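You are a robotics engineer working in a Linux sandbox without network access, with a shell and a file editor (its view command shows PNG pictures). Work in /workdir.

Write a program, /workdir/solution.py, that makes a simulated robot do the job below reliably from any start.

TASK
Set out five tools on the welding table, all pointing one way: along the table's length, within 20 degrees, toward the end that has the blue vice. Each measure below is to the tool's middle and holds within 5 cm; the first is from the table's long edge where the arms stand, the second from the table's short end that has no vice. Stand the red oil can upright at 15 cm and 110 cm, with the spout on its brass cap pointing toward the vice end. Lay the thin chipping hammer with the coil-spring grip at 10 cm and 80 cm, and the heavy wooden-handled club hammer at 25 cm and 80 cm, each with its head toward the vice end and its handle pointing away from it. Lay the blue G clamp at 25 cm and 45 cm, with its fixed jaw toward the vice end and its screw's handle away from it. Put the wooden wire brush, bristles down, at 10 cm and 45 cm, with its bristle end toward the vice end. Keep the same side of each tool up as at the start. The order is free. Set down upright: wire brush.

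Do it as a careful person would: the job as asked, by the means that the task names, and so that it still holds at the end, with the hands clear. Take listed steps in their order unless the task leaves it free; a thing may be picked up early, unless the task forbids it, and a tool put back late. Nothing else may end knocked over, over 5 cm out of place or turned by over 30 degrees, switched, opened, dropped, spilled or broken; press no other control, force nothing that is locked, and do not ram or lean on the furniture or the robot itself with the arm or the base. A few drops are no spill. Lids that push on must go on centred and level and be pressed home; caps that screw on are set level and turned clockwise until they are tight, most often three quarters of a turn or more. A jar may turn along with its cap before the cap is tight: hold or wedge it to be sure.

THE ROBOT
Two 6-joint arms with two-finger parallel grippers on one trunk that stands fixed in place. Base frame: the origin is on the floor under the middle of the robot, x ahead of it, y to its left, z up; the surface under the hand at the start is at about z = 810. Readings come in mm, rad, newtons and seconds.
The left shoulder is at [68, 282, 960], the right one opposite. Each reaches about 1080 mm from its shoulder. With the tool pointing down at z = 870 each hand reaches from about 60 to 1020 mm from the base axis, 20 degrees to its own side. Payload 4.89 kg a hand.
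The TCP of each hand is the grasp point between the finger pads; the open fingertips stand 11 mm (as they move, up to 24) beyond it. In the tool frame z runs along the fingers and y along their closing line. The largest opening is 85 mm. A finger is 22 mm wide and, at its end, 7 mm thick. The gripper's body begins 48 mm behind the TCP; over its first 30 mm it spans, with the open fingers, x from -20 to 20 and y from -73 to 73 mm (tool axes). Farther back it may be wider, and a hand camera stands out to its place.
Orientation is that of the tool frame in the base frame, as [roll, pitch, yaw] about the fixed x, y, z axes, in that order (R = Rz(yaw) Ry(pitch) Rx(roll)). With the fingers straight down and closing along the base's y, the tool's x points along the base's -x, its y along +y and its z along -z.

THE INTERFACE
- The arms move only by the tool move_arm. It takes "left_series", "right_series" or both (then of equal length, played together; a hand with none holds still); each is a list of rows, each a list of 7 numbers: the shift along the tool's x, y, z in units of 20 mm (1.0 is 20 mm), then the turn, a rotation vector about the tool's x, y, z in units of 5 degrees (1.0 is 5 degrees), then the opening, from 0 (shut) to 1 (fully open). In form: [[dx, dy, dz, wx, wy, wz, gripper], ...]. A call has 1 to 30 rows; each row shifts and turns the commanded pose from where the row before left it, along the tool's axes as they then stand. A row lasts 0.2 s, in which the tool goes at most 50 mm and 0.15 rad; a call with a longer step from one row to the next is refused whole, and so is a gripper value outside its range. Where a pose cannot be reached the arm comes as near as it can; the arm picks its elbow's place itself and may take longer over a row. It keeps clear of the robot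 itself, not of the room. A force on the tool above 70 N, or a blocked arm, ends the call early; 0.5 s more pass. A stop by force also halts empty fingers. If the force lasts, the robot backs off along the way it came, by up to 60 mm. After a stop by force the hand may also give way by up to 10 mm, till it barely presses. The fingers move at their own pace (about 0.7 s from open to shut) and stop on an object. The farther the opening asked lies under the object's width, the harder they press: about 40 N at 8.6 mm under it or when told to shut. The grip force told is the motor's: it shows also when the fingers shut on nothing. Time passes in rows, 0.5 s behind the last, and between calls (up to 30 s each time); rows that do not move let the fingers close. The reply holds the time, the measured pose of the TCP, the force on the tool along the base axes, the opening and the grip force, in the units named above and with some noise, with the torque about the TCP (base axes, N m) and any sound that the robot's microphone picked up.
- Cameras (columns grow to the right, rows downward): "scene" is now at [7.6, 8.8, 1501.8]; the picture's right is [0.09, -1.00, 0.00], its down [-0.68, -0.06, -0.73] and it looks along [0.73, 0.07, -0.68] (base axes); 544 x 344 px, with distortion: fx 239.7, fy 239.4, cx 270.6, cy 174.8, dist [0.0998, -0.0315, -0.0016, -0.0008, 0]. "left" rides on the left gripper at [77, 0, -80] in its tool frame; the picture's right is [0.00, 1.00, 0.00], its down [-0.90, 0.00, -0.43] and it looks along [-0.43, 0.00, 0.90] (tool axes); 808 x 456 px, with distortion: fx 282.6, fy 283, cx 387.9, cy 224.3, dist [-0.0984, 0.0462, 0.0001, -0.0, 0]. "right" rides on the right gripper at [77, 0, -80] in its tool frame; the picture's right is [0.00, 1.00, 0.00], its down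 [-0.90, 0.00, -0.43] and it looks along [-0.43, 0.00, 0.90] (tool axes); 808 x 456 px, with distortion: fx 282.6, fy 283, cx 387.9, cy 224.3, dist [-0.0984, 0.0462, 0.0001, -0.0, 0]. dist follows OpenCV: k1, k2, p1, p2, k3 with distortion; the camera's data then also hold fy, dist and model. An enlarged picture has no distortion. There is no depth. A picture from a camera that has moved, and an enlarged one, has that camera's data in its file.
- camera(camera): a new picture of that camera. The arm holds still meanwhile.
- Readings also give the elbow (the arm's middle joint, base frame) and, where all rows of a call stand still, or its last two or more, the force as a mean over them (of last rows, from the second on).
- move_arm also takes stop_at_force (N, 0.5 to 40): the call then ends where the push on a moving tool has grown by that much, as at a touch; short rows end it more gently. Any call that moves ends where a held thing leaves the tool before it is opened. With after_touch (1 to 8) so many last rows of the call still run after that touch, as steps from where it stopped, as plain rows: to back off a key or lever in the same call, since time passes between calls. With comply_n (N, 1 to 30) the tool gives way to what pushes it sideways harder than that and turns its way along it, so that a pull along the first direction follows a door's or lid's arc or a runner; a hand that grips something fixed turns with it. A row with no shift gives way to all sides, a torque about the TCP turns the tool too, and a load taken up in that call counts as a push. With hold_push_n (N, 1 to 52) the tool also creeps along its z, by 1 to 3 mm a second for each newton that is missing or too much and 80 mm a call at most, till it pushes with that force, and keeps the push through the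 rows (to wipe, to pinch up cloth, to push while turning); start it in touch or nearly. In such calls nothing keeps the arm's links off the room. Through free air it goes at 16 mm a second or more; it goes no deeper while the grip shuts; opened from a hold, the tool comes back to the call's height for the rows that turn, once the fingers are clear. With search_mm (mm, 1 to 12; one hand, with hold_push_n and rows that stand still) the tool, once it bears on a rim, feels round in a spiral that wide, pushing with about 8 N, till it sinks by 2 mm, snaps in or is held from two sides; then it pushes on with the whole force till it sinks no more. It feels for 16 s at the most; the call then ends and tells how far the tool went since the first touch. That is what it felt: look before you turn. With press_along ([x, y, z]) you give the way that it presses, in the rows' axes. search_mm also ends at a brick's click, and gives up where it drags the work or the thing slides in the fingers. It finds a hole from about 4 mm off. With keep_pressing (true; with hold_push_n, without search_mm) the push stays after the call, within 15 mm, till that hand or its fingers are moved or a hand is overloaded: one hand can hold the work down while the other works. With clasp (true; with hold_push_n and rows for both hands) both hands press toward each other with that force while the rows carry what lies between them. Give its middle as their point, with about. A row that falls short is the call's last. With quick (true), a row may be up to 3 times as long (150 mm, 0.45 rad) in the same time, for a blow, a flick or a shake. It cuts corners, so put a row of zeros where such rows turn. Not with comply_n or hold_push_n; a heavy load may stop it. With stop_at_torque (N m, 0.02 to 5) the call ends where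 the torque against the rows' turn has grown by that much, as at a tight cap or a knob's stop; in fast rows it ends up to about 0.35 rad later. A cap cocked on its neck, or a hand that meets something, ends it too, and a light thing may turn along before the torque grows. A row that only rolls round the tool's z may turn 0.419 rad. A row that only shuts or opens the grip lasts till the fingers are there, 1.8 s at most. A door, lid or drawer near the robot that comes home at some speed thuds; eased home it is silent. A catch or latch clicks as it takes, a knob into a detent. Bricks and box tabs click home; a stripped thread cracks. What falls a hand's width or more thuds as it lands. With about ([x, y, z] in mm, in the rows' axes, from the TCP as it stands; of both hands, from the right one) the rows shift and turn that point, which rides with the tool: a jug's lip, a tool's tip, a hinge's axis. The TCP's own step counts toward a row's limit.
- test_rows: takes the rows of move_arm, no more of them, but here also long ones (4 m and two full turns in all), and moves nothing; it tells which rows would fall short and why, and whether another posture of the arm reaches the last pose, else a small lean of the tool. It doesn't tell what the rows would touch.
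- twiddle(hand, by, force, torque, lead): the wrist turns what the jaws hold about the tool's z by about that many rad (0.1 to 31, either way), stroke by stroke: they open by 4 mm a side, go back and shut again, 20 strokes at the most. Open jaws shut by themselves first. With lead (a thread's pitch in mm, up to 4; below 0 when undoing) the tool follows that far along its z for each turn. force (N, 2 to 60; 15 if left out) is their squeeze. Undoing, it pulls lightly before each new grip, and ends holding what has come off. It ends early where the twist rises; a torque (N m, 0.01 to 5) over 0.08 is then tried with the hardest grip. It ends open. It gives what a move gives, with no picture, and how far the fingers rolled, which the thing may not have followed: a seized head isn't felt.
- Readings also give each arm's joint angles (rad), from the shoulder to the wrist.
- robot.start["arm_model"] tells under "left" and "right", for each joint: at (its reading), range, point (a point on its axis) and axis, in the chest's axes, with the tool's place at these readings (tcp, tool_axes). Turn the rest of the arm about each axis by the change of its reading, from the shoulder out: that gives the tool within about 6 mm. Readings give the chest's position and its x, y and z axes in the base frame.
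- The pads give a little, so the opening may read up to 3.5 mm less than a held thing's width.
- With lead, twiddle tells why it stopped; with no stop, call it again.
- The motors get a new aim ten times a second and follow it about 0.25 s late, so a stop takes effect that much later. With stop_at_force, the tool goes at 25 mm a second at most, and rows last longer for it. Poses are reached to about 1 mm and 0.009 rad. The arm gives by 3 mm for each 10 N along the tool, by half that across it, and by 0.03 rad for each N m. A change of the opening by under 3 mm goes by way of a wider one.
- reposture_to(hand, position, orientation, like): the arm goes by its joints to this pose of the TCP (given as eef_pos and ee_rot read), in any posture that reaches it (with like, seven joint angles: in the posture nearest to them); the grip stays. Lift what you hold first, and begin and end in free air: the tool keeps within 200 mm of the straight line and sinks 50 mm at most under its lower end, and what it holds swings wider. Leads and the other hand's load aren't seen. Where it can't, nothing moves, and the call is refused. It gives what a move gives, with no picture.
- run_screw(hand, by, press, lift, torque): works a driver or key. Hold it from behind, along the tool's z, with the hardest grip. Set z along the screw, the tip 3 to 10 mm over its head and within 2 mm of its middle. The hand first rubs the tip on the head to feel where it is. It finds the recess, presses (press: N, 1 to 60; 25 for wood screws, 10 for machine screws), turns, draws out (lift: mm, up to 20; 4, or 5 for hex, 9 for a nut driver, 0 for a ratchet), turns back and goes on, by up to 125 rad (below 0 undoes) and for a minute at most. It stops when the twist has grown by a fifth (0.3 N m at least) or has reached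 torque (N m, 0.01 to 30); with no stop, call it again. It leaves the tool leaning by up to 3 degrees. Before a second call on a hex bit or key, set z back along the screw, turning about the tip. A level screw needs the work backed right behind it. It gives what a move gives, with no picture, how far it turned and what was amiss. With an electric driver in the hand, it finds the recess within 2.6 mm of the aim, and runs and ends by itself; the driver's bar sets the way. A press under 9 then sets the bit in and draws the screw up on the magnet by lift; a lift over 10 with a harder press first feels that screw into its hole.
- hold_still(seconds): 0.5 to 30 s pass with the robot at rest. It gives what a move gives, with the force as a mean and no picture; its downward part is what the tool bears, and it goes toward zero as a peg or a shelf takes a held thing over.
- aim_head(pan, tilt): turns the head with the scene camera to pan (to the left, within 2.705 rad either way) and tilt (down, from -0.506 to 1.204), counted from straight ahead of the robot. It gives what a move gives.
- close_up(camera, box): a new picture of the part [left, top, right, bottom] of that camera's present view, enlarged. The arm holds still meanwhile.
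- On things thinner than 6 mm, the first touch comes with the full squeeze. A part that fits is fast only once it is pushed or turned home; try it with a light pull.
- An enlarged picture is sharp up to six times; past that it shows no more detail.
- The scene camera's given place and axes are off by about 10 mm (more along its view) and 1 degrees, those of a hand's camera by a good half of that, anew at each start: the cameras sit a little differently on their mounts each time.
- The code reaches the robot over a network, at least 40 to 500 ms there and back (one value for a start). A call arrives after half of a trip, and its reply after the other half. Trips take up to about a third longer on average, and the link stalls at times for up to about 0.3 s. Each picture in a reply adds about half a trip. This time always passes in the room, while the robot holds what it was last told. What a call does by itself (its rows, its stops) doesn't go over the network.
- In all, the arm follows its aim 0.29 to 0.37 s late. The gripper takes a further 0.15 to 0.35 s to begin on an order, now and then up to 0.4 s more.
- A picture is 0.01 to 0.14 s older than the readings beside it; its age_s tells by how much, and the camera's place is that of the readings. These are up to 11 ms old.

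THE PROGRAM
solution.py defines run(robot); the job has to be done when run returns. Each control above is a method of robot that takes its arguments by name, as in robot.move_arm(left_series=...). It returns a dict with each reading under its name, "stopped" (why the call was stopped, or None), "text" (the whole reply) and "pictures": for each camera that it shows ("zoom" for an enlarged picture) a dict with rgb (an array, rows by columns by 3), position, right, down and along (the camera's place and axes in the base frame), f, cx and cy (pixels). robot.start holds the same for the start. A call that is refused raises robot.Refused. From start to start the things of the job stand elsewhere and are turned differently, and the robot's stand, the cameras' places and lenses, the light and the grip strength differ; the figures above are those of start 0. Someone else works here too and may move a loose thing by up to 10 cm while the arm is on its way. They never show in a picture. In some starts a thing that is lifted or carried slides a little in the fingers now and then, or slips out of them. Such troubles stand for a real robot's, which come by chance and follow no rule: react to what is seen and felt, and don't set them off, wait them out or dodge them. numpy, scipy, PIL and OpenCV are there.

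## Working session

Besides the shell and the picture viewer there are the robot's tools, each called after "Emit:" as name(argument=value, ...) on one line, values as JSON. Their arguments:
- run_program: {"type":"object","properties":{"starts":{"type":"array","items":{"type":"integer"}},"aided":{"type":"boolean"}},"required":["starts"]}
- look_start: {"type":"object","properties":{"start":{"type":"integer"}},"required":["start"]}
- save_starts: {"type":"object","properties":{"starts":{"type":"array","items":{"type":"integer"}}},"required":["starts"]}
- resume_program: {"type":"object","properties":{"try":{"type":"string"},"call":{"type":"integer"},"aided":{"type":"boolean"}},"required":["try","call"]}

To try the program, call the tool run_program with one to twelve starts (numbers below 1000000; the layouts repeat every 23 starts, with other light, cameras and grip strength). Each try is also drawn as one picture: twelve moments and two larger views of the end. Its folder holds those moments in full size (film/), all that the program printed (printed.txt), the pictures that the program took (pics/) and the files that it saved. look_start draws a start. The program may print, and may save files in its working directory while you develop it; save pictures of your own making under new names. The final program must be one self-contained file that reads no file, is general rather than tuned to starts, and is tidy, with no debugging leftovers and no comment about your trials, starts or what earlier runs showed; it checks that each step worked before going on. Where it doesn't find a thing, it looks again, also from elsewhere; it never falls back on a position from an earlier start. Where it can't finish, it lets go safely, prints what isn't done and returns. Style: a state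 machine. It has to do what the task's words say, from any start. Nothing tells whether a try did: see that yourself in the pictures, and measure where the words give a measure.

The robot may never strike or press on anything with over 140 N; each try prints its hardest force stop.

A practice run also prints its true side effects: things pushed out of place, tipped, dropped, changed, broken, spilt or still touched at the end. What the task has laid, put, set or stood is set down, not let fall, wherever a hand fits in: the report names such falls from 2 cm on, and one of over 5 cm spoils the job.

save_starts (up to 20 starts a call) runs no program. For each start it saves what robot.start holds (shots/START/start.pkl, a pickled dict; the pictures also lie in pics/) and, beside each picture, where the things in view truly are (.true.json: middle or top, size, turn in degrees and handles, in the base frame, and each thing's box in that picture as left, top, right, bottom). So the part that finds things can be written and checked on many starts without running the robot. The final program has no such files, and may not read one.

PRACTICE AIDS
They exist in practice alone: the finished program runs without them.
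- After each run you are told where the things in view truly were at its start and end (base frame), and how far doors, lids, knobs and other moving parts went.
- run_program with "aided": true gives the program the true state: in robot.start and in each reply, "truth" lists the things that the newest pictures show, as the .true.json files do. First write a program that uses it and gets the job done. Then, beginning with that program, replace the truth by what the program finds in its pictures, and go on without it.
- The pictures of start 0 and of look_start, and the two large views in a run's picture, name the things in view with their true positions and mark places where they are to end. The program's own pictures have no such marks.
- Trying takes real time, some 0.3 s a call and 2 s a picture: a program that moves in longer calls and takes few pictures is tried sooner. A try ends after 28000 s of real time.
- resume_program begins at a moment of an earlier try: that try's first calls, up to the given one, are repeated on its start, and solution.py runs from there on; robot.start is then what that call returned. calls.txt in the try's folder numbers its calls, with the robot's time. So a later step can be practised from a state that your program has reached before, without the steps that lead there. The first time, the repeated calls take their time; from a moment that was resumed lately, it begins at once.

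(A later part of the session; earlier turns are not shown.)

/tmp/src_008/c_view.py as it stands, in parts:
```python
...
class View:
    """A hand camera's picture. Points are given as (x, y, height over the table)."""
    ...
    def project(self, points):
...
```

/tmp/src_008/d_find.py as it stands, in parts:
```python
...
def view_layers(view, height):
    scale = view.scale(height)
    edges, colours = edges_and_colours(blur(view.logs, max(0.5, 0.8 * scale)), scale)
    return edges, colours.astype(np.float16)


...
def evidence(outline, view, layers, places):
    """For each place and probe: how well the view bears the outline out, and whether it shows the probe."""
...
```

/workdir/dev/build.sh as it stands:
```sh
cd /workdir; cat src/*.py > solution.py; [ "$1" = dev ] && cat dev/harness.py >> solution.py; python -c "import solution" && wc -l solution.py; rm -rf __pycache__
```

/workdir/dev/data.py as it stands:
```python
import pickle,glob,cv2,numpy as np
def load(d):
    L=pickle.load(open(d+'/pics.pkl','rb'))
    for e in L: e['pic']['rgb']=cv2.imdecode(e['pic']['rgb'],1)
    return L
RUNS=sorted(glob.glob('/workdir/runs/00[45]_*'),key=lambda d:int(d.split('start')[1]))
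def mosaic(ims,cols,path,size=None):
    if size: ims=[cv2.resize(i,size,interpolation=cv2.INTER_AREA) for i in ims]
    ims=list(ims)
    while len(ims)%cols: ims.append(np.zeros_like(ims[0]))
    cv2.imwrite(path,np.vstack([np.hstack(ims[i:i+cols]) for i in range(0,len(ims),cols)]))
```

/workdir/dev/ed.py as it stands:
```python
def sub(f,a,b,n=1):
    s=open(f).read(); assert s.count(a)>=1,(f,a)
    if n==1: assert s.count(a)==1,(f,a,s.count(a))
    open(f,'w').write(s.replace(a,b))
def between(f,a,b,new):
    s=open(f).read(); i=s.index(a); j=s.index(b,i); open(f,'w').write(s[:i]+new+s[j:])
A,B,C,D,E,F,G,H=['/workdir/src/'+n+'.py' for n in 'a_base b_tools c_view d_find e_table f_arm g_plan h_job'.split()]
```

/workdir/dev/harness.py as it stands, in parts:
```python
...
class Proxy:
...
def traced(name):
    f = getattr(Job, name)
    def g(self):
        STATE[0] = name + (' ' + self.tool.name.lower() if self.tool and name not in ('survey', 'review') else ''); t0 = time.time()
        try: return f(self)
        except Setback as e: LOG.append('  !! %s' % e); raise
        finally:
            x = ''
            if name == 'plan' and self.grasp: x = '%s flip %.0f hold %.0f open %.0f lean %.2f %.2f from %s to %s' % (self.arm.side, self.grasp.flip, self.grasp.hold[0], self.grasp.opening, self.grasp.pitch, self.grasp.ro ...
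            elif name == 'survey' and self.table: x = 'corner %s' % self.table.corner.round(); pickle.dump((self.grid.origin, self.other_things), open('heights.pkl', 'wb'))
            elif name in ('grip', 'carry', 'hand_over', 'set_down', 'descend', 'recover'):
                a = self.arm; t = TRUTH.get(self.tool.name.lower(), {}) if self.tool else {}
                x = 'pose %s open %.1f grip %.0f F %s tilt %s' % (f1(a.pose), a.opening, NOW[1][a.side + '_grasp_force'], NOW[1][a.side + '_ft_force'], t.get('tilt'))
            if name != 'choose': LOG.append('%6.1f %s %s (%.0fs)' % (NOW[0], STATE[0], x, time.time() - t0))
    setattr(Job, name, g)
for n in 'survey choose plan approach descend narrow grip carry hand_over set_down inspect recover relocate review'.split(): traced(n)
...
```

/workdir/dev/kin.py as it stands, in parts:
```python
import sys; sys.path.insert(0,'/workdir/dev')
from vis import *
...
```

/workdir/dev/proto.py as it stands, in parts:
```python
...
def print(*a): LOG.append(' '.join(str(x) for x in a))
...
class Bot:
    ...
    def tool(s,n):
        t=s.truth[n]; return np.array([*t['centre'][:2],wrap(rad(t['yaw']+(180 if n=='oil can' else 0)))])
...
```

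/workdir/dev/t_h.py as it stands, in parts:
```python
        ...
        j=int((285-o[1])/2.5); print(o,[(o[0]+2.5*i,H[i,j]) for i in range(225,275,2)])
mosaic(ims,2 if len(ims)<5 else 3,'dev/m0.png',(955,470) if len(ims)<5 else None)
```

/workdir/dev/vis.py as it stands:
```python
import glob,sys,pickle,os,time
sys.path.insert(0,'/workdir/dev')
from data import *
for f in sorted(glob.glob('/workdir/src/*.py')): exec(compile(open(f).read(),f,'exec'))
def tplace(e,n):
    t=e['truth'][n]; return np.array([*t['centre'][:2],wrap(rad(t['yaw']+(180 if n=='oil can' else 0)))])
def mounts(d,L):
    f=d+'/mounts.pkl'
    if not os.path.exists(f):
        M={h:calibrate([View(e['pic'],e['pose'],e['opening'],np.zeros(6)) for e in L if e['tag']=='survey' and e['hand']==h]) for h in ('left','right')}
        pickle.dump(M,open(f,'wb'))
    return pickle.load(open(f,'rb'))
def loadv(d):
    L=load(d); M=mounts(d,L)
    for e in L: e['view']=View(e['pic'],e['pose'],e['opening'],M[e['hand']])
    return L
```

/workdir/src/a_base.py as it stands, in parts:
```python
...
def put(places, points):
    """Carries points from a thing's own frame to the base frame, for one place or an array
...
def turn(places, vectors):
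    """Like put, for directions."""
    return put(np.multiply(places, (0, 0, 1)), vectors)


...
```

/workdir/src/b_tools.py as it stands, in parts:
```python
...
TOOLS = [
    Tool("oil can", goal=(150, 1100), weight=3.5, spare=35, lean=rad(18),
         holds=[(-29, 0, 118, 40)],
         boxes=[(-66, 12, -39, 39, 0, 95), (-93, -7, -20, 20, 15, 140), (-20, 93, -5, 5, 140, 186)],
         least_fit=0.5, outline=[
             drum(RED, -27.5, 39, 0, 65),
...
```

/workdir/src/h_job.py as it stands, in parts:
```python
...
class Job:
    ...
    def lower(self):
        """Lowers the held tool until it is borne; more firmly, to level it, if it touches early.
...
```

```bash
cd /workdir && python - <<'EOF'
import sys; sys.path.insert(0,'/workdir/dev')
from ed import *
sub('dev/harness.py',"    setattr(Job, name, g)","    g.__name__ = name; setattr(Job, name, g)")
EOF
for s in 13 15; do grep -E "brush|lowered" runs/011_start$s/log.txt | grep -v "sight" | head -9 | cut -c1-140; grep -A1 '!!' runs/011_start$s/log.txt | grep -v '^--'| cut -c1-130 | paste - - | cut -c1-200 | head -8; echo; done
```

```text
  54.3 plan wire brush left flip 0 hold 100 open 55 lean 0.00 0.00 from [747, 448, -4] to [470, 170, -22] (24s)
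  88.0 approach wire brush  (6s)
  97.9 descend wire brush pose [843, 445, 854, -3, 0, 0] open 55.4 grip 0 F [0.2, 0.1, 0.1] tilt 0 (14s)
 100.7 grip wire brush pose [843, 445, 854, -3, 0, 0] open 30.0 grip 18 F [0.2, 0.4, -0.3] tilt 0 (3s)
 116.0 carry wire brush pose [563, 133, 910, -22, 0, 0] open 30.0 grip 18 F [-0.2, 0.1, -1.2] tilt 0 (24s)
 152.8 hand_over wire brush pose [502, 158, 1149, -22, 0, 0] open 29.9 grip 18 F [0.6, -0.3, -1.4] tilt 179 (56s)
 164.9 carry wire brush pose [574, 336, 865, -90, 0, 0] open 29.9 grip 18 F [-0.2, -0.1, -0.7] tilt 179 (22s)
      lowered to -1.3 open 29.9
 170.3 recover wire brush pose [575, 335, 875, -90, 1, 0] open 55.1 grip 0 F [0.3, -0.9, -0.2] tilt 178 (9s)
  !! the right hand fell short of its aim	 164.9 carry wire brush pose [574, 336, 865, -90, 0, 0] open 29.9 grip 18 F [-0.2, -0.1, -0.7] tilt 179 (22s)
  !! the right hand fell short of its aim	 170.3 recover wire brush pose [575, 335, 875, -90, 1, 0] open 55.1 grip 0 F [0.3, -0.9, -0.2] tilt 178 (9s)
  !! the right hand fell short of its aim	 171.4 recover wire brush pose [573, 333, 895, -90, 1, 0] open 55.8 grip 0 F [-0.4, 0.6, 0.1] tilt 178 (1s)
  !! the right hand fell short of its aim	 172.3 recover wire brush pose [572, 332, 905, -90, 1, 1] open 55.3 grip 0 F [-1.1, 0.0, -0.4] tilt 178 (1s)
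  !! stopped in row 4 (left hand): the held thing left the tool; the commanded pose is now the measured one	 255.7 carry chipping hammer pose [728, 427, 886, 90, 0, 0] open 0.0 grip 24 F [0.8, -0.4, 0
  !! stopped in row 13 (left hand): the held thing left the tool; the commanded pose is now the measured one	 822.6 set_down club hammer pose [718, 57, 884, -21, 0, 0] open 0.0 grip 24 F [-0.2, 0.2, 0
  !! the fingers stand at 0 mm, not at its 26 mm	 941.0 carry club hammer pose [722, 21, 863, -40, 0, 0] open 0.0 grip 6 F [-0.2, 0.2, 2.3] tilt 0 (3s)
  !! stopped in row 8 (left hand): the held thing left the tool; the commanded pose is now the measured one	1177.6 set_down club hammer pose [716, 25, 879, -80, 0, 0] open 0.0 grip 24 F [-0.3, -0.3, -

  58.3 plan wire brush left flip 0 hold 100 open 42 lean 0.00 0.00 from [912, 238, -95] to [470, 170, -22] (23s)
  93.3 approach wire brush  (8s)
 104.1 descend wire brush pose [906, 140, 854, -94, 0, 0] open 42.4 grip 0 F [-0.4, -0.5, -0.2] tilt 0 (15s)
 107.2 grip wire brush pose [906, 140, 855, -94, 0, 0] open 30.0 grip 24 F [-0.1, 0.4, 0.2] tilt 0 (3s)
 122.6 carry wire brush pose [564, 134, 875, -22, 0, 0] open 30.0 grip 24 F [-0.9, 0.1, -0.9] tilt 0 (24s)
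 160.8 hand_over wire brush pose [503, 158, 1149, -22, 0, 0] open 30.0 grip 24 F [-0.3, 0.5, -0.9] tilt 180 (61s)
 175.9 carry wire brush pose [491, 163, 859, -90, 0, 0] open 30.0 grip 24 F [0.1, -0.2, -1.6] tilt 180 (27s)
      lowered to -1.6 open 30.0
 183.4 set_down wire brush pose [492, 162, 937, -90, 0, 0] open 85.1 grip 0 F [0.8, 0.5, -0.9] tilt 178 (12s)
  !! no longer seen between the fingers	 603.8 descend oil can pose [610, -380, 930, 86, -18, 0] open 75.0 grip 0 F [0.6, 0.5, 0.6] tilt 0 (13s)
  !! no longer seen between the fingers	 727.2 descend oil can pose [610, -376, 927, 86, -18, 0] open 74.7 grip 0 F [0.7, 0.7, -0.3] tilt 0 (14s)
  !! no longer seen between the fingers	1894.4 descend chipping hammer pose [687, -134, 837, 0, 0, 0] open 44.7 grip 0 F [-0.8, 0.0, -0.2] tilt 1 (12s)
```

```bash
cd /workdir && grep -B3 'no longer' runs/011_start15/log.txt | cut -c1-130; grep -hE "sight oil" runs/011_start15/log.txt runs/008*/log.txt | awk '{print $9,$11,$13,$14,$15}' | sort -k1,1n | head -12
```

```text
 593.2 approach oil can  (7s)
      #49 sight oil can [613, -350, 86] fit 0.58 share 0.96 err [3, 0, 0]
      #50 sight oil can [623, -362, 76] fit 0.31 share 0.61 err [-8, -11, -10]
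  !! no longer seen between the fingers
--
 716.1 approach oil can  (7s)
      #61 sight oil can [613, -348, 85] fit 0.59 share 1.00 err [2, 0, -1]
      #62 sight oil can [563, -578, 74] fit 0.00 share 0.00 err [-231, 34, -12]
  !! no longer seen between the fingers
--
1883.7 approach chipping hammer  (6s)
      #150 sight chipping hammer [697, -137, -180] fit 0.75 share 0.67 err [0, -1, 0]
      #151 sight chipping hammer [661, -138, -180] fit 0.44 share 0.43 err [36, 0, 0]
  !! no longer seen between the fingers
0.00 0.00 [-231, 34, -12]
0.31 0.61 [-8, -11, -10]
0.36 0.61 [-2, -6, -6]
0.37 0.61 [-1, -7, -6]
0.42 0.61 [0, -4, -3]
0.42 0.61 [0, -4, -4]
0.44 0.61 [6, -3, -2]
0.45 0.61 [6, -3, -3]
0.45 0.61 [7, 1, 0]
0.46 0.82 [-2, 1, 1]
0.47 0.61 [6, 0, -1]
0.50 0.73 [-1, -2, 1]
```

```bash
cd /workdir && cat > dev/t_draw.py <<'EOF'
import sys; sys.path.insert(0,'/workdir/dev')
from vis import *
d=sys.argv[1]; L=pickle.load(open(d+'/pics.pkl','rb')); M=mounts(d,L); ims=[]
for i in map(int,sys.argv[2:]):
    e=L[i]; e['pic']['rgb']=cv2.imdecode(e['pic']['rgb'],1); v=View(e['pic'],e['pose'],e['opening'],M[e['hand']])
    im=v.rgb[...,::-1].copy(); tool=next(t for t in TOOLS if t.name.lower() in e['tag']); tp=tplace(e,tool.name.lower()); o=tool.outline
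    c,a=put(tp,o['centre']),turn(tp,o['along']); out=np.cross(c-v.eye,a); out/=np.linalg.norm(out,axis=-1,keepdims=True)
    rim=c+out*np.hypot(o['wide']*np.hypot(out[:,0],out[:,1]),o['high']*out[:,2])[:,None]
    f,s=evidence(o,v,view_layers(v,np.median(o['centre'][:,2])),tp)
    for p,ff,ss in zip(v.project(rim),f,s): cv2.circle(im,tuple(p.astype(int).tolist()),3,(128,128,128) if not ss else (0,255,0) if ff>.5 else (0,255,255) if ff>.2 else (255,0,255),-1)
    print(i,e['tag'],'fit at truth %.2f share %.2f'%(f.sum()/max(s.sum(),1),s.mean()),e['pose'].round(1)); ims.append(im)
mosaic(ims,2,'dev/m0.png')
EOF
python dev/t_draw.py runs/011_start15 49 50 62 151
```

```text
49 descend oil can fit at truth 0.49 share 0.96 [ 6.109e+02 -3.798e+02  9.728e+02  1.500e+00 -3.000e-01  0.000e+00]
50 descend oil can fit at truth 0.30 share 0.61 [ 6.099e+02 -3.798e+02  9.296e+02  1.500e+00 -3.000e-01  0.000e+00]
62 descend oil can fit at truth 0.34 share 0.61 [ 6.101e+02 -3.761e+02  9.271e+02  1.500e+00 -3.000e-01 -0.000e+00]
151 descend chipping hammer fit at truth 0.45 share 0.47 [ 687.2 -134.1  837.     0.    -0.    -0. ]
```

View /workdir/dev/m0.png

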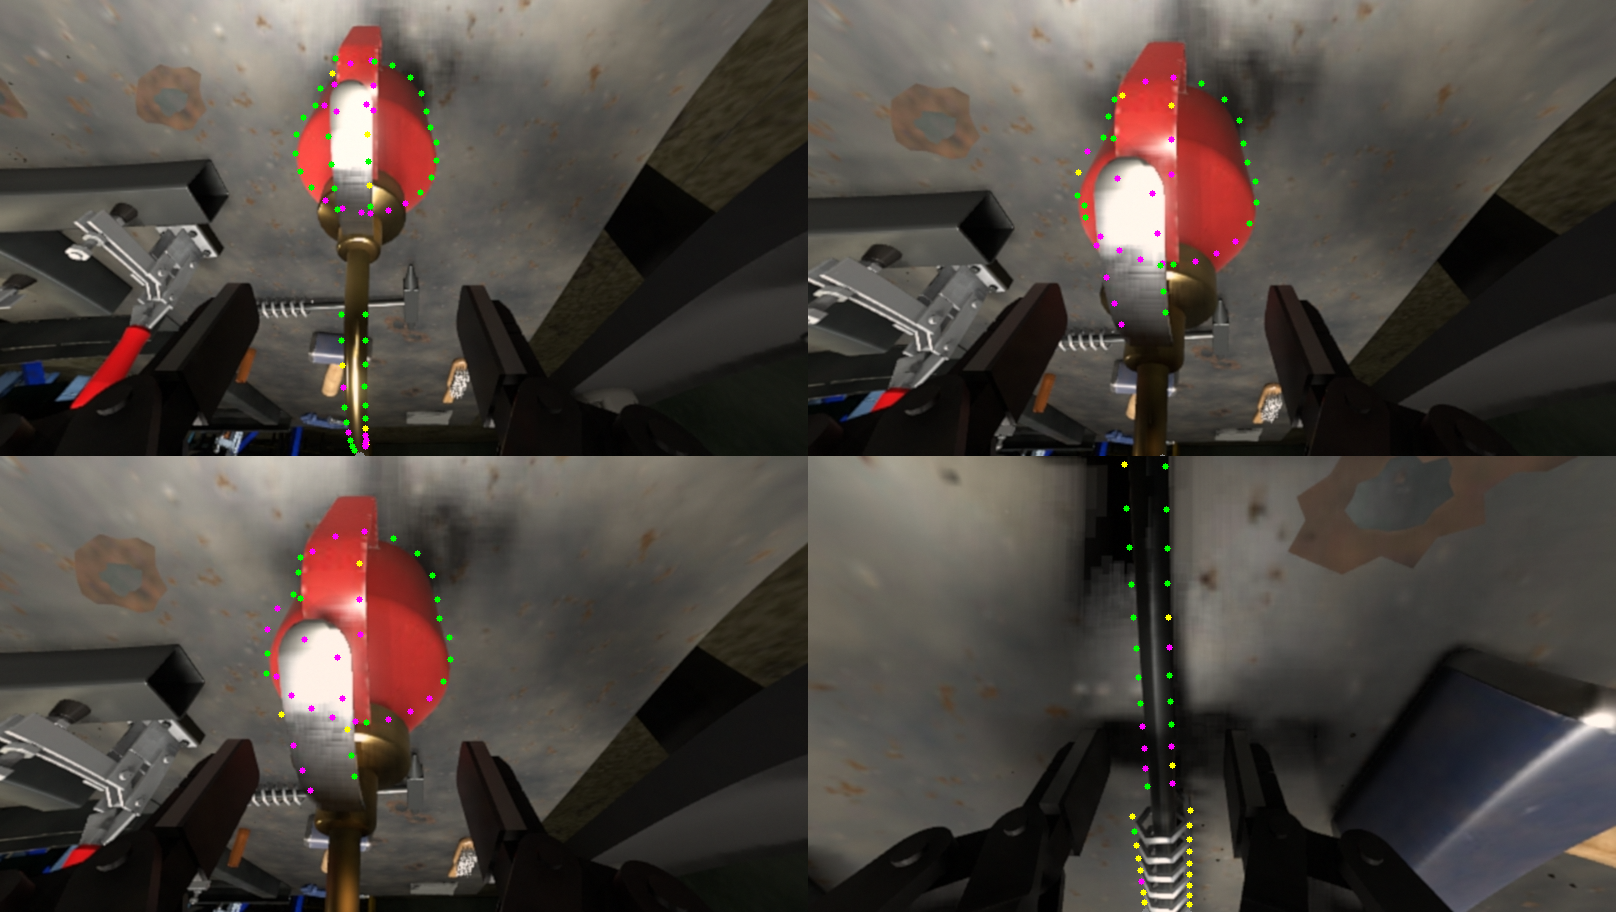

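```bash
cd /workdir && ls -la . src dev && cat dev/build.sh && cat src/a_base.py src/b_tools.py src/c_view.py
```

```text
.:
total 96
drwxr-xr-x  8 agent agent  4096 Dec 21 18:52 .
drwxr-xr-x 22 root  root   4096 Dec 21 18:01 ..
drwxr-xr-x  2 agent agent  4096 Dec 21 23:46 dev
drwxr-xr-x  2 agent agent  4096 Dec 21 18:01 pics
drwxr-xr-x 43 agent agent  4096 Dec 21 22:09 runs
drwxr-xr-x 22 agent agent  4096 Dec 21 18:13 shots
-rw-r--r--  1 agent agent 64629 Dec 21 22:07 solution.py
drwxr-xr-x  2 agent agent  4096 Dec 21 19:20 src
drwxr-xr-x  3 agent agent  4096 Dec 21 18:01 start0

dev:
total 3600
drwxr-xr-x 2 agent agent    4096 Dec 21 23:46 .
drwxr-xr-x 8 agent agent    4096 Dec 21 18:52 ..
-rw-r--r-- 1 agent agent     163 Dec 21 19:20 build.sh
-rw-r--r-- 1 agent agent     542 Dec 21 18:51 data.py
-rw-r--r-- 1 agent agent     694 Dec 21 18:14 dump.py
-rw-r--r-- 1 agent agent     386 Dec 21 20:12 ed.py
-rw-r--r-- 1 agent agent    1828 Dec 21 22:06 fliptest.py
-rw-r--r-- 1 agent agent    3995 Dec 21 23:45 harness.py
-rw-r--r-- 1 agent agent    1801 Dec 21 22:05 kin.py
-rw-r--r-- 1 agent agent    2400 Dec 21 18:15 lib0.py
-rw-r--r-- 1 agent agent 1694880 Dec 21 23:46 m0.png
-rw-r--r-- 1 agent agent 1843365 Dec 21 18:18 m1.png
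-rw-r--r-- 1 agent agent    1805 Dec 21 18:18 meas.py
-rw-r--r-- 1 agent agent      64 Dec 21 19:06 mkcache.py
-rw-r--r-- 1 agent agent     496 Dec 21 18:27 mos.py
-rw-r--r-- 1 agent agent   12381 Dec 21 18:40 proto.py
-rw-r--r-- 1 agent agent    1030 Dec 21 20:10 summ.py
-rw-r--r-- 1 agent agent    1041 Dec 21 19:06 t_avg.py
-rw-r--r-- 1 agent agent    1297 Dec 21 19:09 t_avg2.py
-rw-r--r-- 1 agent agent     846 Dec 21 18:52 t_cal.py
-rw-r--r-- 1 agent agent    2126 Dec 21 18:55 t_col.py
-rw-r--r-- 1 agent agent    1037 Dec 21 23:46 t_draw.py
-rw-r--r-- 1 agent agent     708 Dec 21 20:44 t_fall.py
-rw-r--r-- 1 agent agent     796 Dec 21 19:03 t_glob.py
-rw-r--r-- 1 agent agent     504 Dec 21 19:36 t_h.py
-rw-r--r-- 1 agent agent     865 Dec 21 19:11 t_loc.py
-rw-r--r-- 1 agent agent     775 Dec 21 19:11 t_locr.py
-rw-r--r-- 1 agent agent    2058 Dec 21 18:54 t_meas.py
-rw-r--r-- 1 agent agent     877 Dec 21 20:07 t_mem.py
-rw-r--r-- 1 agent agent    1508 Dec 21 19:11 t_show.py
-rw-r--r-- 1 agent agent    1847 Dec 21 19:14 t_sweep.py
-rw-r--r-- 1 agent agent     685 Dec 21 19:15 t_tab.py
-rw-r--r-- 1 agent agent     250 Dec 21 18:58 t_v.py
-rw-r--r-- 1 agent agent     723 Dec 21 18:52 vis.py

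src:
total 80
drwxr-xr-x 2 agent agent  4096 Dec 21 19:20 .
drwxr-xr-x 8 agent agent  4096 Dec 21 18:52 ..
-rw-r--r-- 1 agent agent  2490 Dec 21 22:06 a_base.py
-rw-r--r-- 1 agent agent  7409 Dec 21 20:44 b_tools.py
-rw-r--r-- 1 agent agent  6858 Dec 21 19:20 c_view.py
-rw-r--r-- 1 agent agent  6743 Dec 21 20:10 d_find.py
-rw-r--r-- 1 agent agent  6293 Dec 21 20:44 e_table.py
-rw-r--r-- 1 agent agent  5770 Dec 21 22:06 f_arm.py
-rw-r--r-- 1 agent agent  4594 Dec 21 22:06 g_plan.py
-rw-r--r-- 1 agent agent 18668 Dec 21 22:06 h_job.py
cd /workdir; cat src/*.py > solution.py; [ "$1" = dev ] && cat dev/harness.py >> solution.py; python -c "import solution" && wc -l solution.py; rm -rf __pycache__
import itertools
from collections import Counter
from dataclasses import dataclass, replace
from functools import cached_property

import cv2
import numpy as np
from scipy.ndimage import maximum_filter1d
from scipy.optimize import least_squares
from scipy.spatial.transform import Rotation

rad = np.radians
TABLE_Z = 810.0
FINGERS_DOWN = np.diag([-1.0, 1.0, -1.0])


# ---------------------------------------------------------------- geometry
# Lengths are in mm. A place on the table is (x, y, direction) in the base frame.
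# A hand pose is (x, y, z, heading, pitch, roll), the angles counted from "fingers down".

def wrap(angle):
    return (angle + np.pi) % (2 * np.pi) - np.pi


def put(places, points):
    """Carries points from a thing's own frame to the base frame, for one place or an array
    of them. Columns after x and y stay as they are."""
    places, points = np.asarray(places, float), np.asarray(points, float)
    x, y, direction = (places[..., k].reshape(places.shape[:-1] + (1,) * (points.ndim - 1)) for k in range(3))
    c, s = np.cos(direction), np.sin(direction)
    moved = np.broadcast_to(points, places.shape[:-1] + points.shape).copy()
    moved[..., 0] = x + c * points[..., 0] - s * points[..., 1]
    moved[..., 1] = y + s * points[..., 0] + c * points[..., 1]
    return moved


def turn(places, vectors):
    """Like put, for directions."""
    return put(np.multiply(places, (0, 0, 1)), vectors)


def tool_axes(pose):
    return Rotation.from_euler("ZYX", pose[3:]).as_matrix() @ FINGERS_DOWN


def fingers_down(pose):
    return pose * (1, 1, 1, 1, 0, 0)


def raised(pose, lift):
    return pose + np.array([0, 0, lift, 0, 0, 0])


def fingertip_reach(opening):
    """How far the fingertips stand beyond the TCP."""
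    return np.interp(opening, [0, 21, 39, 59, 85], [24, 24, 22.7, 19, 11])


class Grid:
    """A raster over the table: rows run along the base's x, columns along its y."""

    def __init__(self, corners, cell):
        corners = np.asarray(corners, float)[:, :2]
        self.origin, self.cell = corners.min(0), cell
        self.shape = tuple(int(span / cell) + 1 for span in np.ptp(corners, axis=0))

    def index(self, points):
        cells = np.rint((np.asarray(points)[..., :2] - self.origin) / self.cell).astype(int)
        return cells[..., 0].clip(0, self.shape[0] - 1), cells[..., 1].clip(0, self.shape[1] - 1)

    def point(self, row, column):
        return self.origin + self.cell * np.stack([row, column], -1)




# ---------------------------------------------------------------- the tools
# A tool's own frame has its origin on the table under the tool's middle, and x the way
# that the tool is to point.

WOOD, RED, BLUE, BLUISH, STEEL, COIL = range(6)
PROBE = np.dtype([("centre", float, 3), ("along", float, 3), ("wide", float), ("high", float), ("colour", int)])


def probes(colour, centres, along, wide, high):
    """Spots on a tool's outline. The outline runs `along`, with the tool on its left, and
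    stands off from the centre by an oval cross-section of half-axes `wide` and `high`."""
    made = np.zeros(len(centres), PROBE)
    made["centre"], made["wide"], made["high"], made["colour"] = centres, wide, high, colour
    made["along"] = along / np.linalg.norm(along, axis=-1, keepdims=True)
    return made


def bar(colour, spine, high=None, ends=()):
    """The outline of a bar through the points (x, y, z, half width); round unless `high` is given."""
    spine = np.array(spine, float)
    run = np.append(0, np.linalg.norm(np.diff(spine[:, :3], axis=0), axis=1).cumsum())
    stations = np.linspace(0, run[-1], int(run[-1] / 10) + 2)
    joints = np.column_stack([np.interp(stations, run, column) for column in spine.T])
    middles, along = (joints[1:] + joints[:-1]) / 2, np.diff(joints[:, :3], axis=0)
    sides = [probes(colour, middles[:, :3], way * along, middles[:, 3], high or middles[:, 3]) for way in (1, -1)]
    for end in ends:
        out = along[end] / np.linalg.norm(along[end]) * (1 if end else -1)
        across, half = np.cross((0, 0, 1), out), joints[end, 3]
        centres = joints[end, :3] - 4 * out + np.outer(np.linspace(-0.4, 0.4, 4), half * across)
        sides.append(probes(colour, centres, across, 4, 0.9 * (high or half)))
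    return np.concatenate(sides)


def drum(colour, x, radius, bottom, top):
    """The outline of an upright cylinder."""
    around = [(x, 0, angle) for angle in np.arange(0, 2 * np.pi, 10 / radius)]
    return probes(colour, put(around, (radius, 0, (bottom + top) / 2)), turn(around, (0, 1, 0)), 0, (top - bottom) / 2)


def box_corners(box, margin=0.0):
    """The corners of a box (x from, x to, y from, y to, z from, z to)."""
    return np.array(list(itertools.product(*(np.reshape(box, (3, 2)) + (-margin, margin)))))


def box_points(boxes):
    """Upright columns (x, y, z from, z to) that fill these boxes."""
    return np.array([(x, y, z0, z1) for x0, x1, y0, y1, z0, z1 in boxes
                     for x in np.linspace(x0, x1, int((x1 - x0) / 10) + 2)
                     for y in np.linspace(y0, y1, int((y1 - y0) / 10) + 2)])


@dataclass(eq=False)
class Tool:
    name: str
    goal: tuple           # from the near edge, and from the end without the vice
    outline: list         # probes
    least_fit: float      # of the outline, to count as seen
    boxes: list           # the room it takes up
    holds: list           # (x, y, z) for the TCP and the tool's width along y there; the best first
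    weight: float         # N
    spare: float = 30.0   # the opening beyond its width, where there is room
    squeeze: float = 85.0  # how far under its width the fingers are told to close
    lean: float = 0.0     # of the hand, back from its tip
    slide: float = 0.0    # of the open fingers toward its head, which then cannot tip down
    roll: float = 0.0     # about its length, if it has fallen over
    axis: float = 0.0     # the height of the line that it is rolled back about

    def __post_init__(self):
        self.outline = np.concatenate(self.outline)
        self.solid = box_points(self.boxes)


def brush_wood(height, edgewise=False):
    """The outline of the brush's wooden part, with its middle at this height."""
    half_widths = [(-137, 9), (-120, 12), (-15, 9.5), (15, 15.5), (118, 15.5), (133, 10)]
    return bar(WOOD, [(x, 0, height, 8 if edgewise else half) for x, half in half_widths],
               high=12 if edgewise else 8, ends=[0, -1])


BRUSH = Tool("wire brush", goal=(100, 450), weight=1.2, spare=25, squeeze=6, axis=32.5,
             holds=[(35, 0, 44, 30), (65, 0, 44, 30), (-22, 0, 44, 20)],
             boxes=[(-137, 15, -12, 12, 10, 40), (15, 133, -16, 16, 0, 40)],
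             least_fit=0.68, outline=[brush_wood(32.5)])

TOOLS = [
    Tool("oil can", goal=(150, 1100), weight=3.5, spare=35, lean=rad(18),
         holds=[(-29, 0, 118, 40)],
         boxes=[(-66, 12, -39, 39, 0, 95), (-93, -7, -20, 20, 15, 140), (-20, 93, -5, 5, 140, 186)],
         least_fit=0.5, outline=[
             drum(RED, -27.5, 39, 0, 65),
             bar(RED, [(-68, 0, 102, 7), (-82, 0, 99, 7), (-91, 0, 88, 7)], high=1),
             bar(STEEL, [(-42, 0, 126, 6), (-88, 0, 124, 6)], high=1),
             bar(WOOD, [(-20, 0, 148, 4.5), (-5, 0, 165, 4.3), (15, 0, 177, 4), (40, 0, 182, 3.5),
                        (65, 0, 182.5, 3), (93, 0, 180, 2)])]),
    Tool("chipping hammer", goal=(100, 800), weight=4, spare=35,
         holds=[(12, -2.4, 27, 10), (32, -2.4, 27, 10)],
         boxes=[(-125, -12, -15, 10, 0, 25), (-12, 105, -8, 3, 5, 17), (105, 126, -72, 72, 0, 22)],
         least_fit=0.48, outline=[
             bar(COIL, [(-122, -2.4, 12, 12), (-16, -2.4, 12, 12)]),
             bar(STEEL, [(-10, -2.4, 11, 5), (103, -2.4, 11, 5)]),
             bar(STEEL, [(115.7, -42.7, 21, 10), (115.7, 37.7, 21, 10)], high=0.5, ends=[0, -1]),
             bar(STEEL, [(115.7, -46, 11, 8.5), (115.7, -72, 11, 5)], ends=[-1]),
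             bar(STEEL, [(115.7, 41, 11, 8), (115.7, 70, 11, 2)])]),
    BRUSH,
    Tool("club hammer", goal=(250, 800), weight=11, slide=16,
         holds=[(82, 0, 27, 26)],
         boxes=[(-130, 90, -16, 16, 0, 36), (90, 130, -47, 47, 0, 40)],
         least_fit=0.56, outline=[
             bar(WOOD, [(-130, 0, 17, 16.5), (-40, 0, 18, 15.5), (55, 0, 20, 12), (90, 0, 20, 13)], ends=[0, -1]),
             bar(BLUISH, [(110, -46, 37, 19), (110, 46, 37, 19)], high=3, ends=[0, -1])]),
    Tool("G clamp", goal=(250, 450), weight=5, spare=28,
         holds=[(8, 38, 27, 22), (28, 38, 27, 22)],
         boxes=[(-50, 97, 27, 49, 0, 27), (-54, -26, -34, 27, 0, 27), (72, 97, -34, 27, 0, 27),
                (-102, 28, -30, -14, 5, 20), (-99, -90, -49, 13, 5, 20)],
         least_fit=0.56, outline=[
             bar(BLUE, [(-39, -33, 13, 12), (-38, 14, 13, 10.5), (-31, 31.5, 13, 10.5), (-14, 38.5, 13, 10.5),
                        (61, 38.5, 13, 10.5), (78, 31.5, 13, 10.5), (85, 14, 13, 10.5), (85, -20, 13, 10.5)]),
             bar(STEEL, [(-24, -21.7, 13, 5.5), (22, -21.7, 13, 5.5)]),
             bar(STEEL, [(-90, -21.7, 13, 5.5), (-56, -21.7, 13, 5.5)]),
             bar(STEEL, [(-94.7, -49, 13, 3), (-94.7, 12, 13, 3)])]),
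]

FALLEN = [
    replace(BRUSH, roll=np.pi, axis=8, holds=[(100, 0, 27, 30)], least_fit=0.6, outline=[brush_wood(8)],
            boxes=[(-137, 15, -12, 12, 0, 16), (15, 133, -16, 16, 0, 40)]),
    *(replace(BRUSH, roll=side * np.pi / 2, axis=15, holds=[(100, side * 12, 30, 40)], least_fit=0.6,
              outline=[brush_wood(15, edgewise=True), bar(COIL, [(20, side * 20, 20, 12), (125, side * 20, 20, 12)], high=4)],
              boxes=[(-137, 133, -8, 8, 0, 31), (15, 133, side * 12 - 20, side * 12 + 20, 0, 31)]) for side in (1, -1))]


def ways_to_lie(tool):
    """The tool the right way up, and as it may lie after a fall."""
    return [other for other in TOOLS + FALLEN if other.name == tool.name]
# ---------------------------------------------------------------- pictures

class View:
    """A hand camera's picture. Points are given as (x, y, height over the table)."""

    def __init__(self, picture, hand_pose, opening, mount_error):
        self.rgb = np.ascontiguousarray(picture["rgb"])
        self.size = np.array(self.rgb.shape[1::-1])
        self.matrix = np.array([[picture["f"], 0, picture["cx"]],
                                [0, picture.get("fy", picture["f"]), picture["cy"]], [0, 0, 1]])
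        self.distortion = np.array(picture.get("dist", np.zeros(5)), float)
        self.given_eye = np.array(picture["position"]) - (0, 0, TABLE_Z)
        self.given_axes = np.column_stack([picture[k] for k in ("right", "down", "along")])
        self.hand_pose, self.opening = hand_pose, opening
        self.correct(mount_error)

    def camera(self, mount_error):
        """The camera's place and axes, given how far it sits off on its mount."""
        return (self.given_eye + self.given_axes @ mount_error[:3],
                self.given_axes @ Rotation.from_rotvec(mount_error[3:]).as_matrix())

    def correct(self, mount_error):
        self.eye, self.axes = self.camera(mount_error)
        self.open_view = np.ones(self.rgb.shape[:2], np.uint8)
        self.blank_gripper()

    def project(self, points):
        seen = (np.asarray(points) - self.eye) @ self.axes
        depth = np.maximum(seen[..., 2], 1.0)
        x, y = (seen[..., 0] / depth).clip(-4, 4), (seen[..., 1] / depth).clip(-4, 4)
        k1, k2, p1, p2, k3 = self.distortion
        r2 = x * x + y * y
        gain = 1 + r2 * (k1 + r2 * (k2 + r2 * k3))
        bent = np.stack([x * gain + 2 * p1 * x * y + p2 * (r2 + 2 * x * x),
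                         y * gain + 2 * p2 * x * y + p1 * (r2 + 2 * y * y)], -1)
        return (bent * self.matrix.diagonal()[:2] + self.matrix[:2, 2]).clip(-5000, 5000)

    def blank(self, corners):
        """Leaves out of account the part of the picture that a body with these corners covers."""
        if ((corners - self.eye) @ self.axes[:, 2]).min() > 5:
            cv2.fillConvexPoly(self.open_view, cv2.convexHull(self.project(corners).astype(np.int32)), 0)

    def blank_gripper(self):
        half, tip = self.opening / 2, fingertip_reach(self.opening)
        finger = box_corners((-13, 13, half - 1.5, half + 12, -35, tip + 1))
        links = [(x, y, z) for x in (-20, 20)
                 for y, z in ((half, tip - 46), (half + 26, tip - 46), (72, -66), (14, -66))]
        body = box_corners((-20, 20, -45, 45, -66, -55))
        axes, tcp = tool_axes(self.hand_pose), self.hand_pose[:3] - (0, 0, TABLE_Z)
        for part, side in itertools.product((finger, links, body), (1, -1)):
            self.blank(tcp + (np.array(part) * (1, side, 1)) @ axes.T)

    def from_above(self, image, grid, height=0.0):
        """The image redrawn on a level plane, and where on that plane it shows anything."""
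        to_plane = np.array([[0, grid.cell, grid.origin[0]], [grid.cell, 0, grid.origin[1]], [0, 0, height]])
        to_plane[:, 2] -= self.eye
        maps = cv2.initUndistortRectifyMap(self.matrix, self.distortion, np.linalg.inv(self.axes.T @ to_plane),
                                           np.eye(3), grid.shape[::-1], cv2.CV_32FC1)
        return (cv2.remap(image, *maps, cv2.INTER_LINEAR, borderMode=cv2.BORDER_REPLICATE),
                cv2.remap(self.open_view, *maps, cv2.INTER_NEAREST) > 0)

    @cached_property
    def logs(self):
        """The logarithms of the colours, balanced so that the table is grey."""
        logs = np.log(self.rgb.astype(np.float32) + 12)
        table = logs[::4, ::4][(self.open_view[::4, ::4] > 0) & (self.rgb[::4, ::4].max(-1) < 245)]
        table = table[table[:, 1] >= np.median(table[:, 1])]
        return logs - np.median(table - table[:, 1:2], axis=0)

    def scale(self, height):
        """About how many pixels a mm takes up at that height."""
        return self.matrix[0, 0] / max(self.eye[2] - height, 80)


def blur(image, sigma):
    return cv2.GaussianBlur(image, (0, 0), sigma)


def shrink(mask, cells):
    return cv2.erode(mask.astype(np.uint8), np.ones((2 * cells + 1,) * 2, np.uint8), borderValue=0) > 0


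def peak_offset(before, at, after):
    """Where a parabola through three neighbouring values peaks, from the middle one."""
    return 0.5 * (before - after) / np.minimum(before - 2 * at + after, -1e-9)


def calibrate(views):
    """The camera's error on its mount (shift, turn), from table marks seen in several views.

    Returns None where too few marks agree on it."""
    grid, patch, search = Grid([(250, -750), (1100, 850)], 1.5), 9, 15
    plans = []
    for view in views:
        grey, shown = view.from_above(view.logs.mean(-1), grid)
        plans.append((blur(grey, 0.8) - blur(grey, 4), shrink(shown, patch + search)))
    pairs = []
    for i, j in itertools.combinations(range(len(views)), 2):
        (first, shown_first), (second, shown_second) = plans[i], plans[j]
        marks = cv2.goodFeaturesToTrack(first.clip(-0.1, 0.1), 120, 0.02, 14,
                                        mask=(shown_first & shown_second).astype(np.uint8))
        found = []
        for c, r in ([] if marks is None else marks[:, 0].astype(int)):
            wide = patch + search
            fit = cv2.matchTemplate(second[r - wide:r + wide + 1, c - wide:c + wide + 1],
                                    first[r - patch:r + patch + 1, c - patch:c + patch + 1], cv2.TM_CCOEFF_NORMED)
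            a, b = np.unravel_index(fit.argmax(), fit.shape)
            if fit[a, b] > 0.7 and 0 < a < 2 * search and 0 < b < 2 * search:
                found.append((r, c, r + a - search + peak_offset(*fit[a - 1:a + 2, b]),
                              c + b - search + peak_offset(*fit[a, b - 1:b + 2])))
        if found:
            rays = [(np.column_stack([grid.point(*cells), np.zeros(len(found))]) - view.eye) @ view.axes
                    for view, cells in zip((views[i], views[j]), np.transpose(found).reshape(2, 2, -1))]
            pairs.append((i, j, *rays))
    if len(pairs) < len(views):
        return None

    def gaps(mount_error):
        cameras = [view.camera(mount_error) for view in views]

        def on_table(k, rays):
            eye, axes = cameras[k]
            rays = rays @ axes.T
            return eye[:2] - rays[:, :2] * eye[2] / rays[:, 2:]
        return np.vstack([on_table(i, a) - on_table(j, b) for i, j, a, b in pairs])

    spread = np.array([6, 6, 6, 0.012, 0.012, 0.012])
    error = np.zeros(6)
    for scale in (5.0, 2.0, 0.7):
        error = least_squares(lambda e: np.append(gaps(e), e / spread), error,
                              x_scale=spread, loss="cauchy", f_scale=scale).x
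    agreeing = np.linalg.norm(gaps(error), axis=1) < 2
    return error if agreeing.sum() > 100 else None
```

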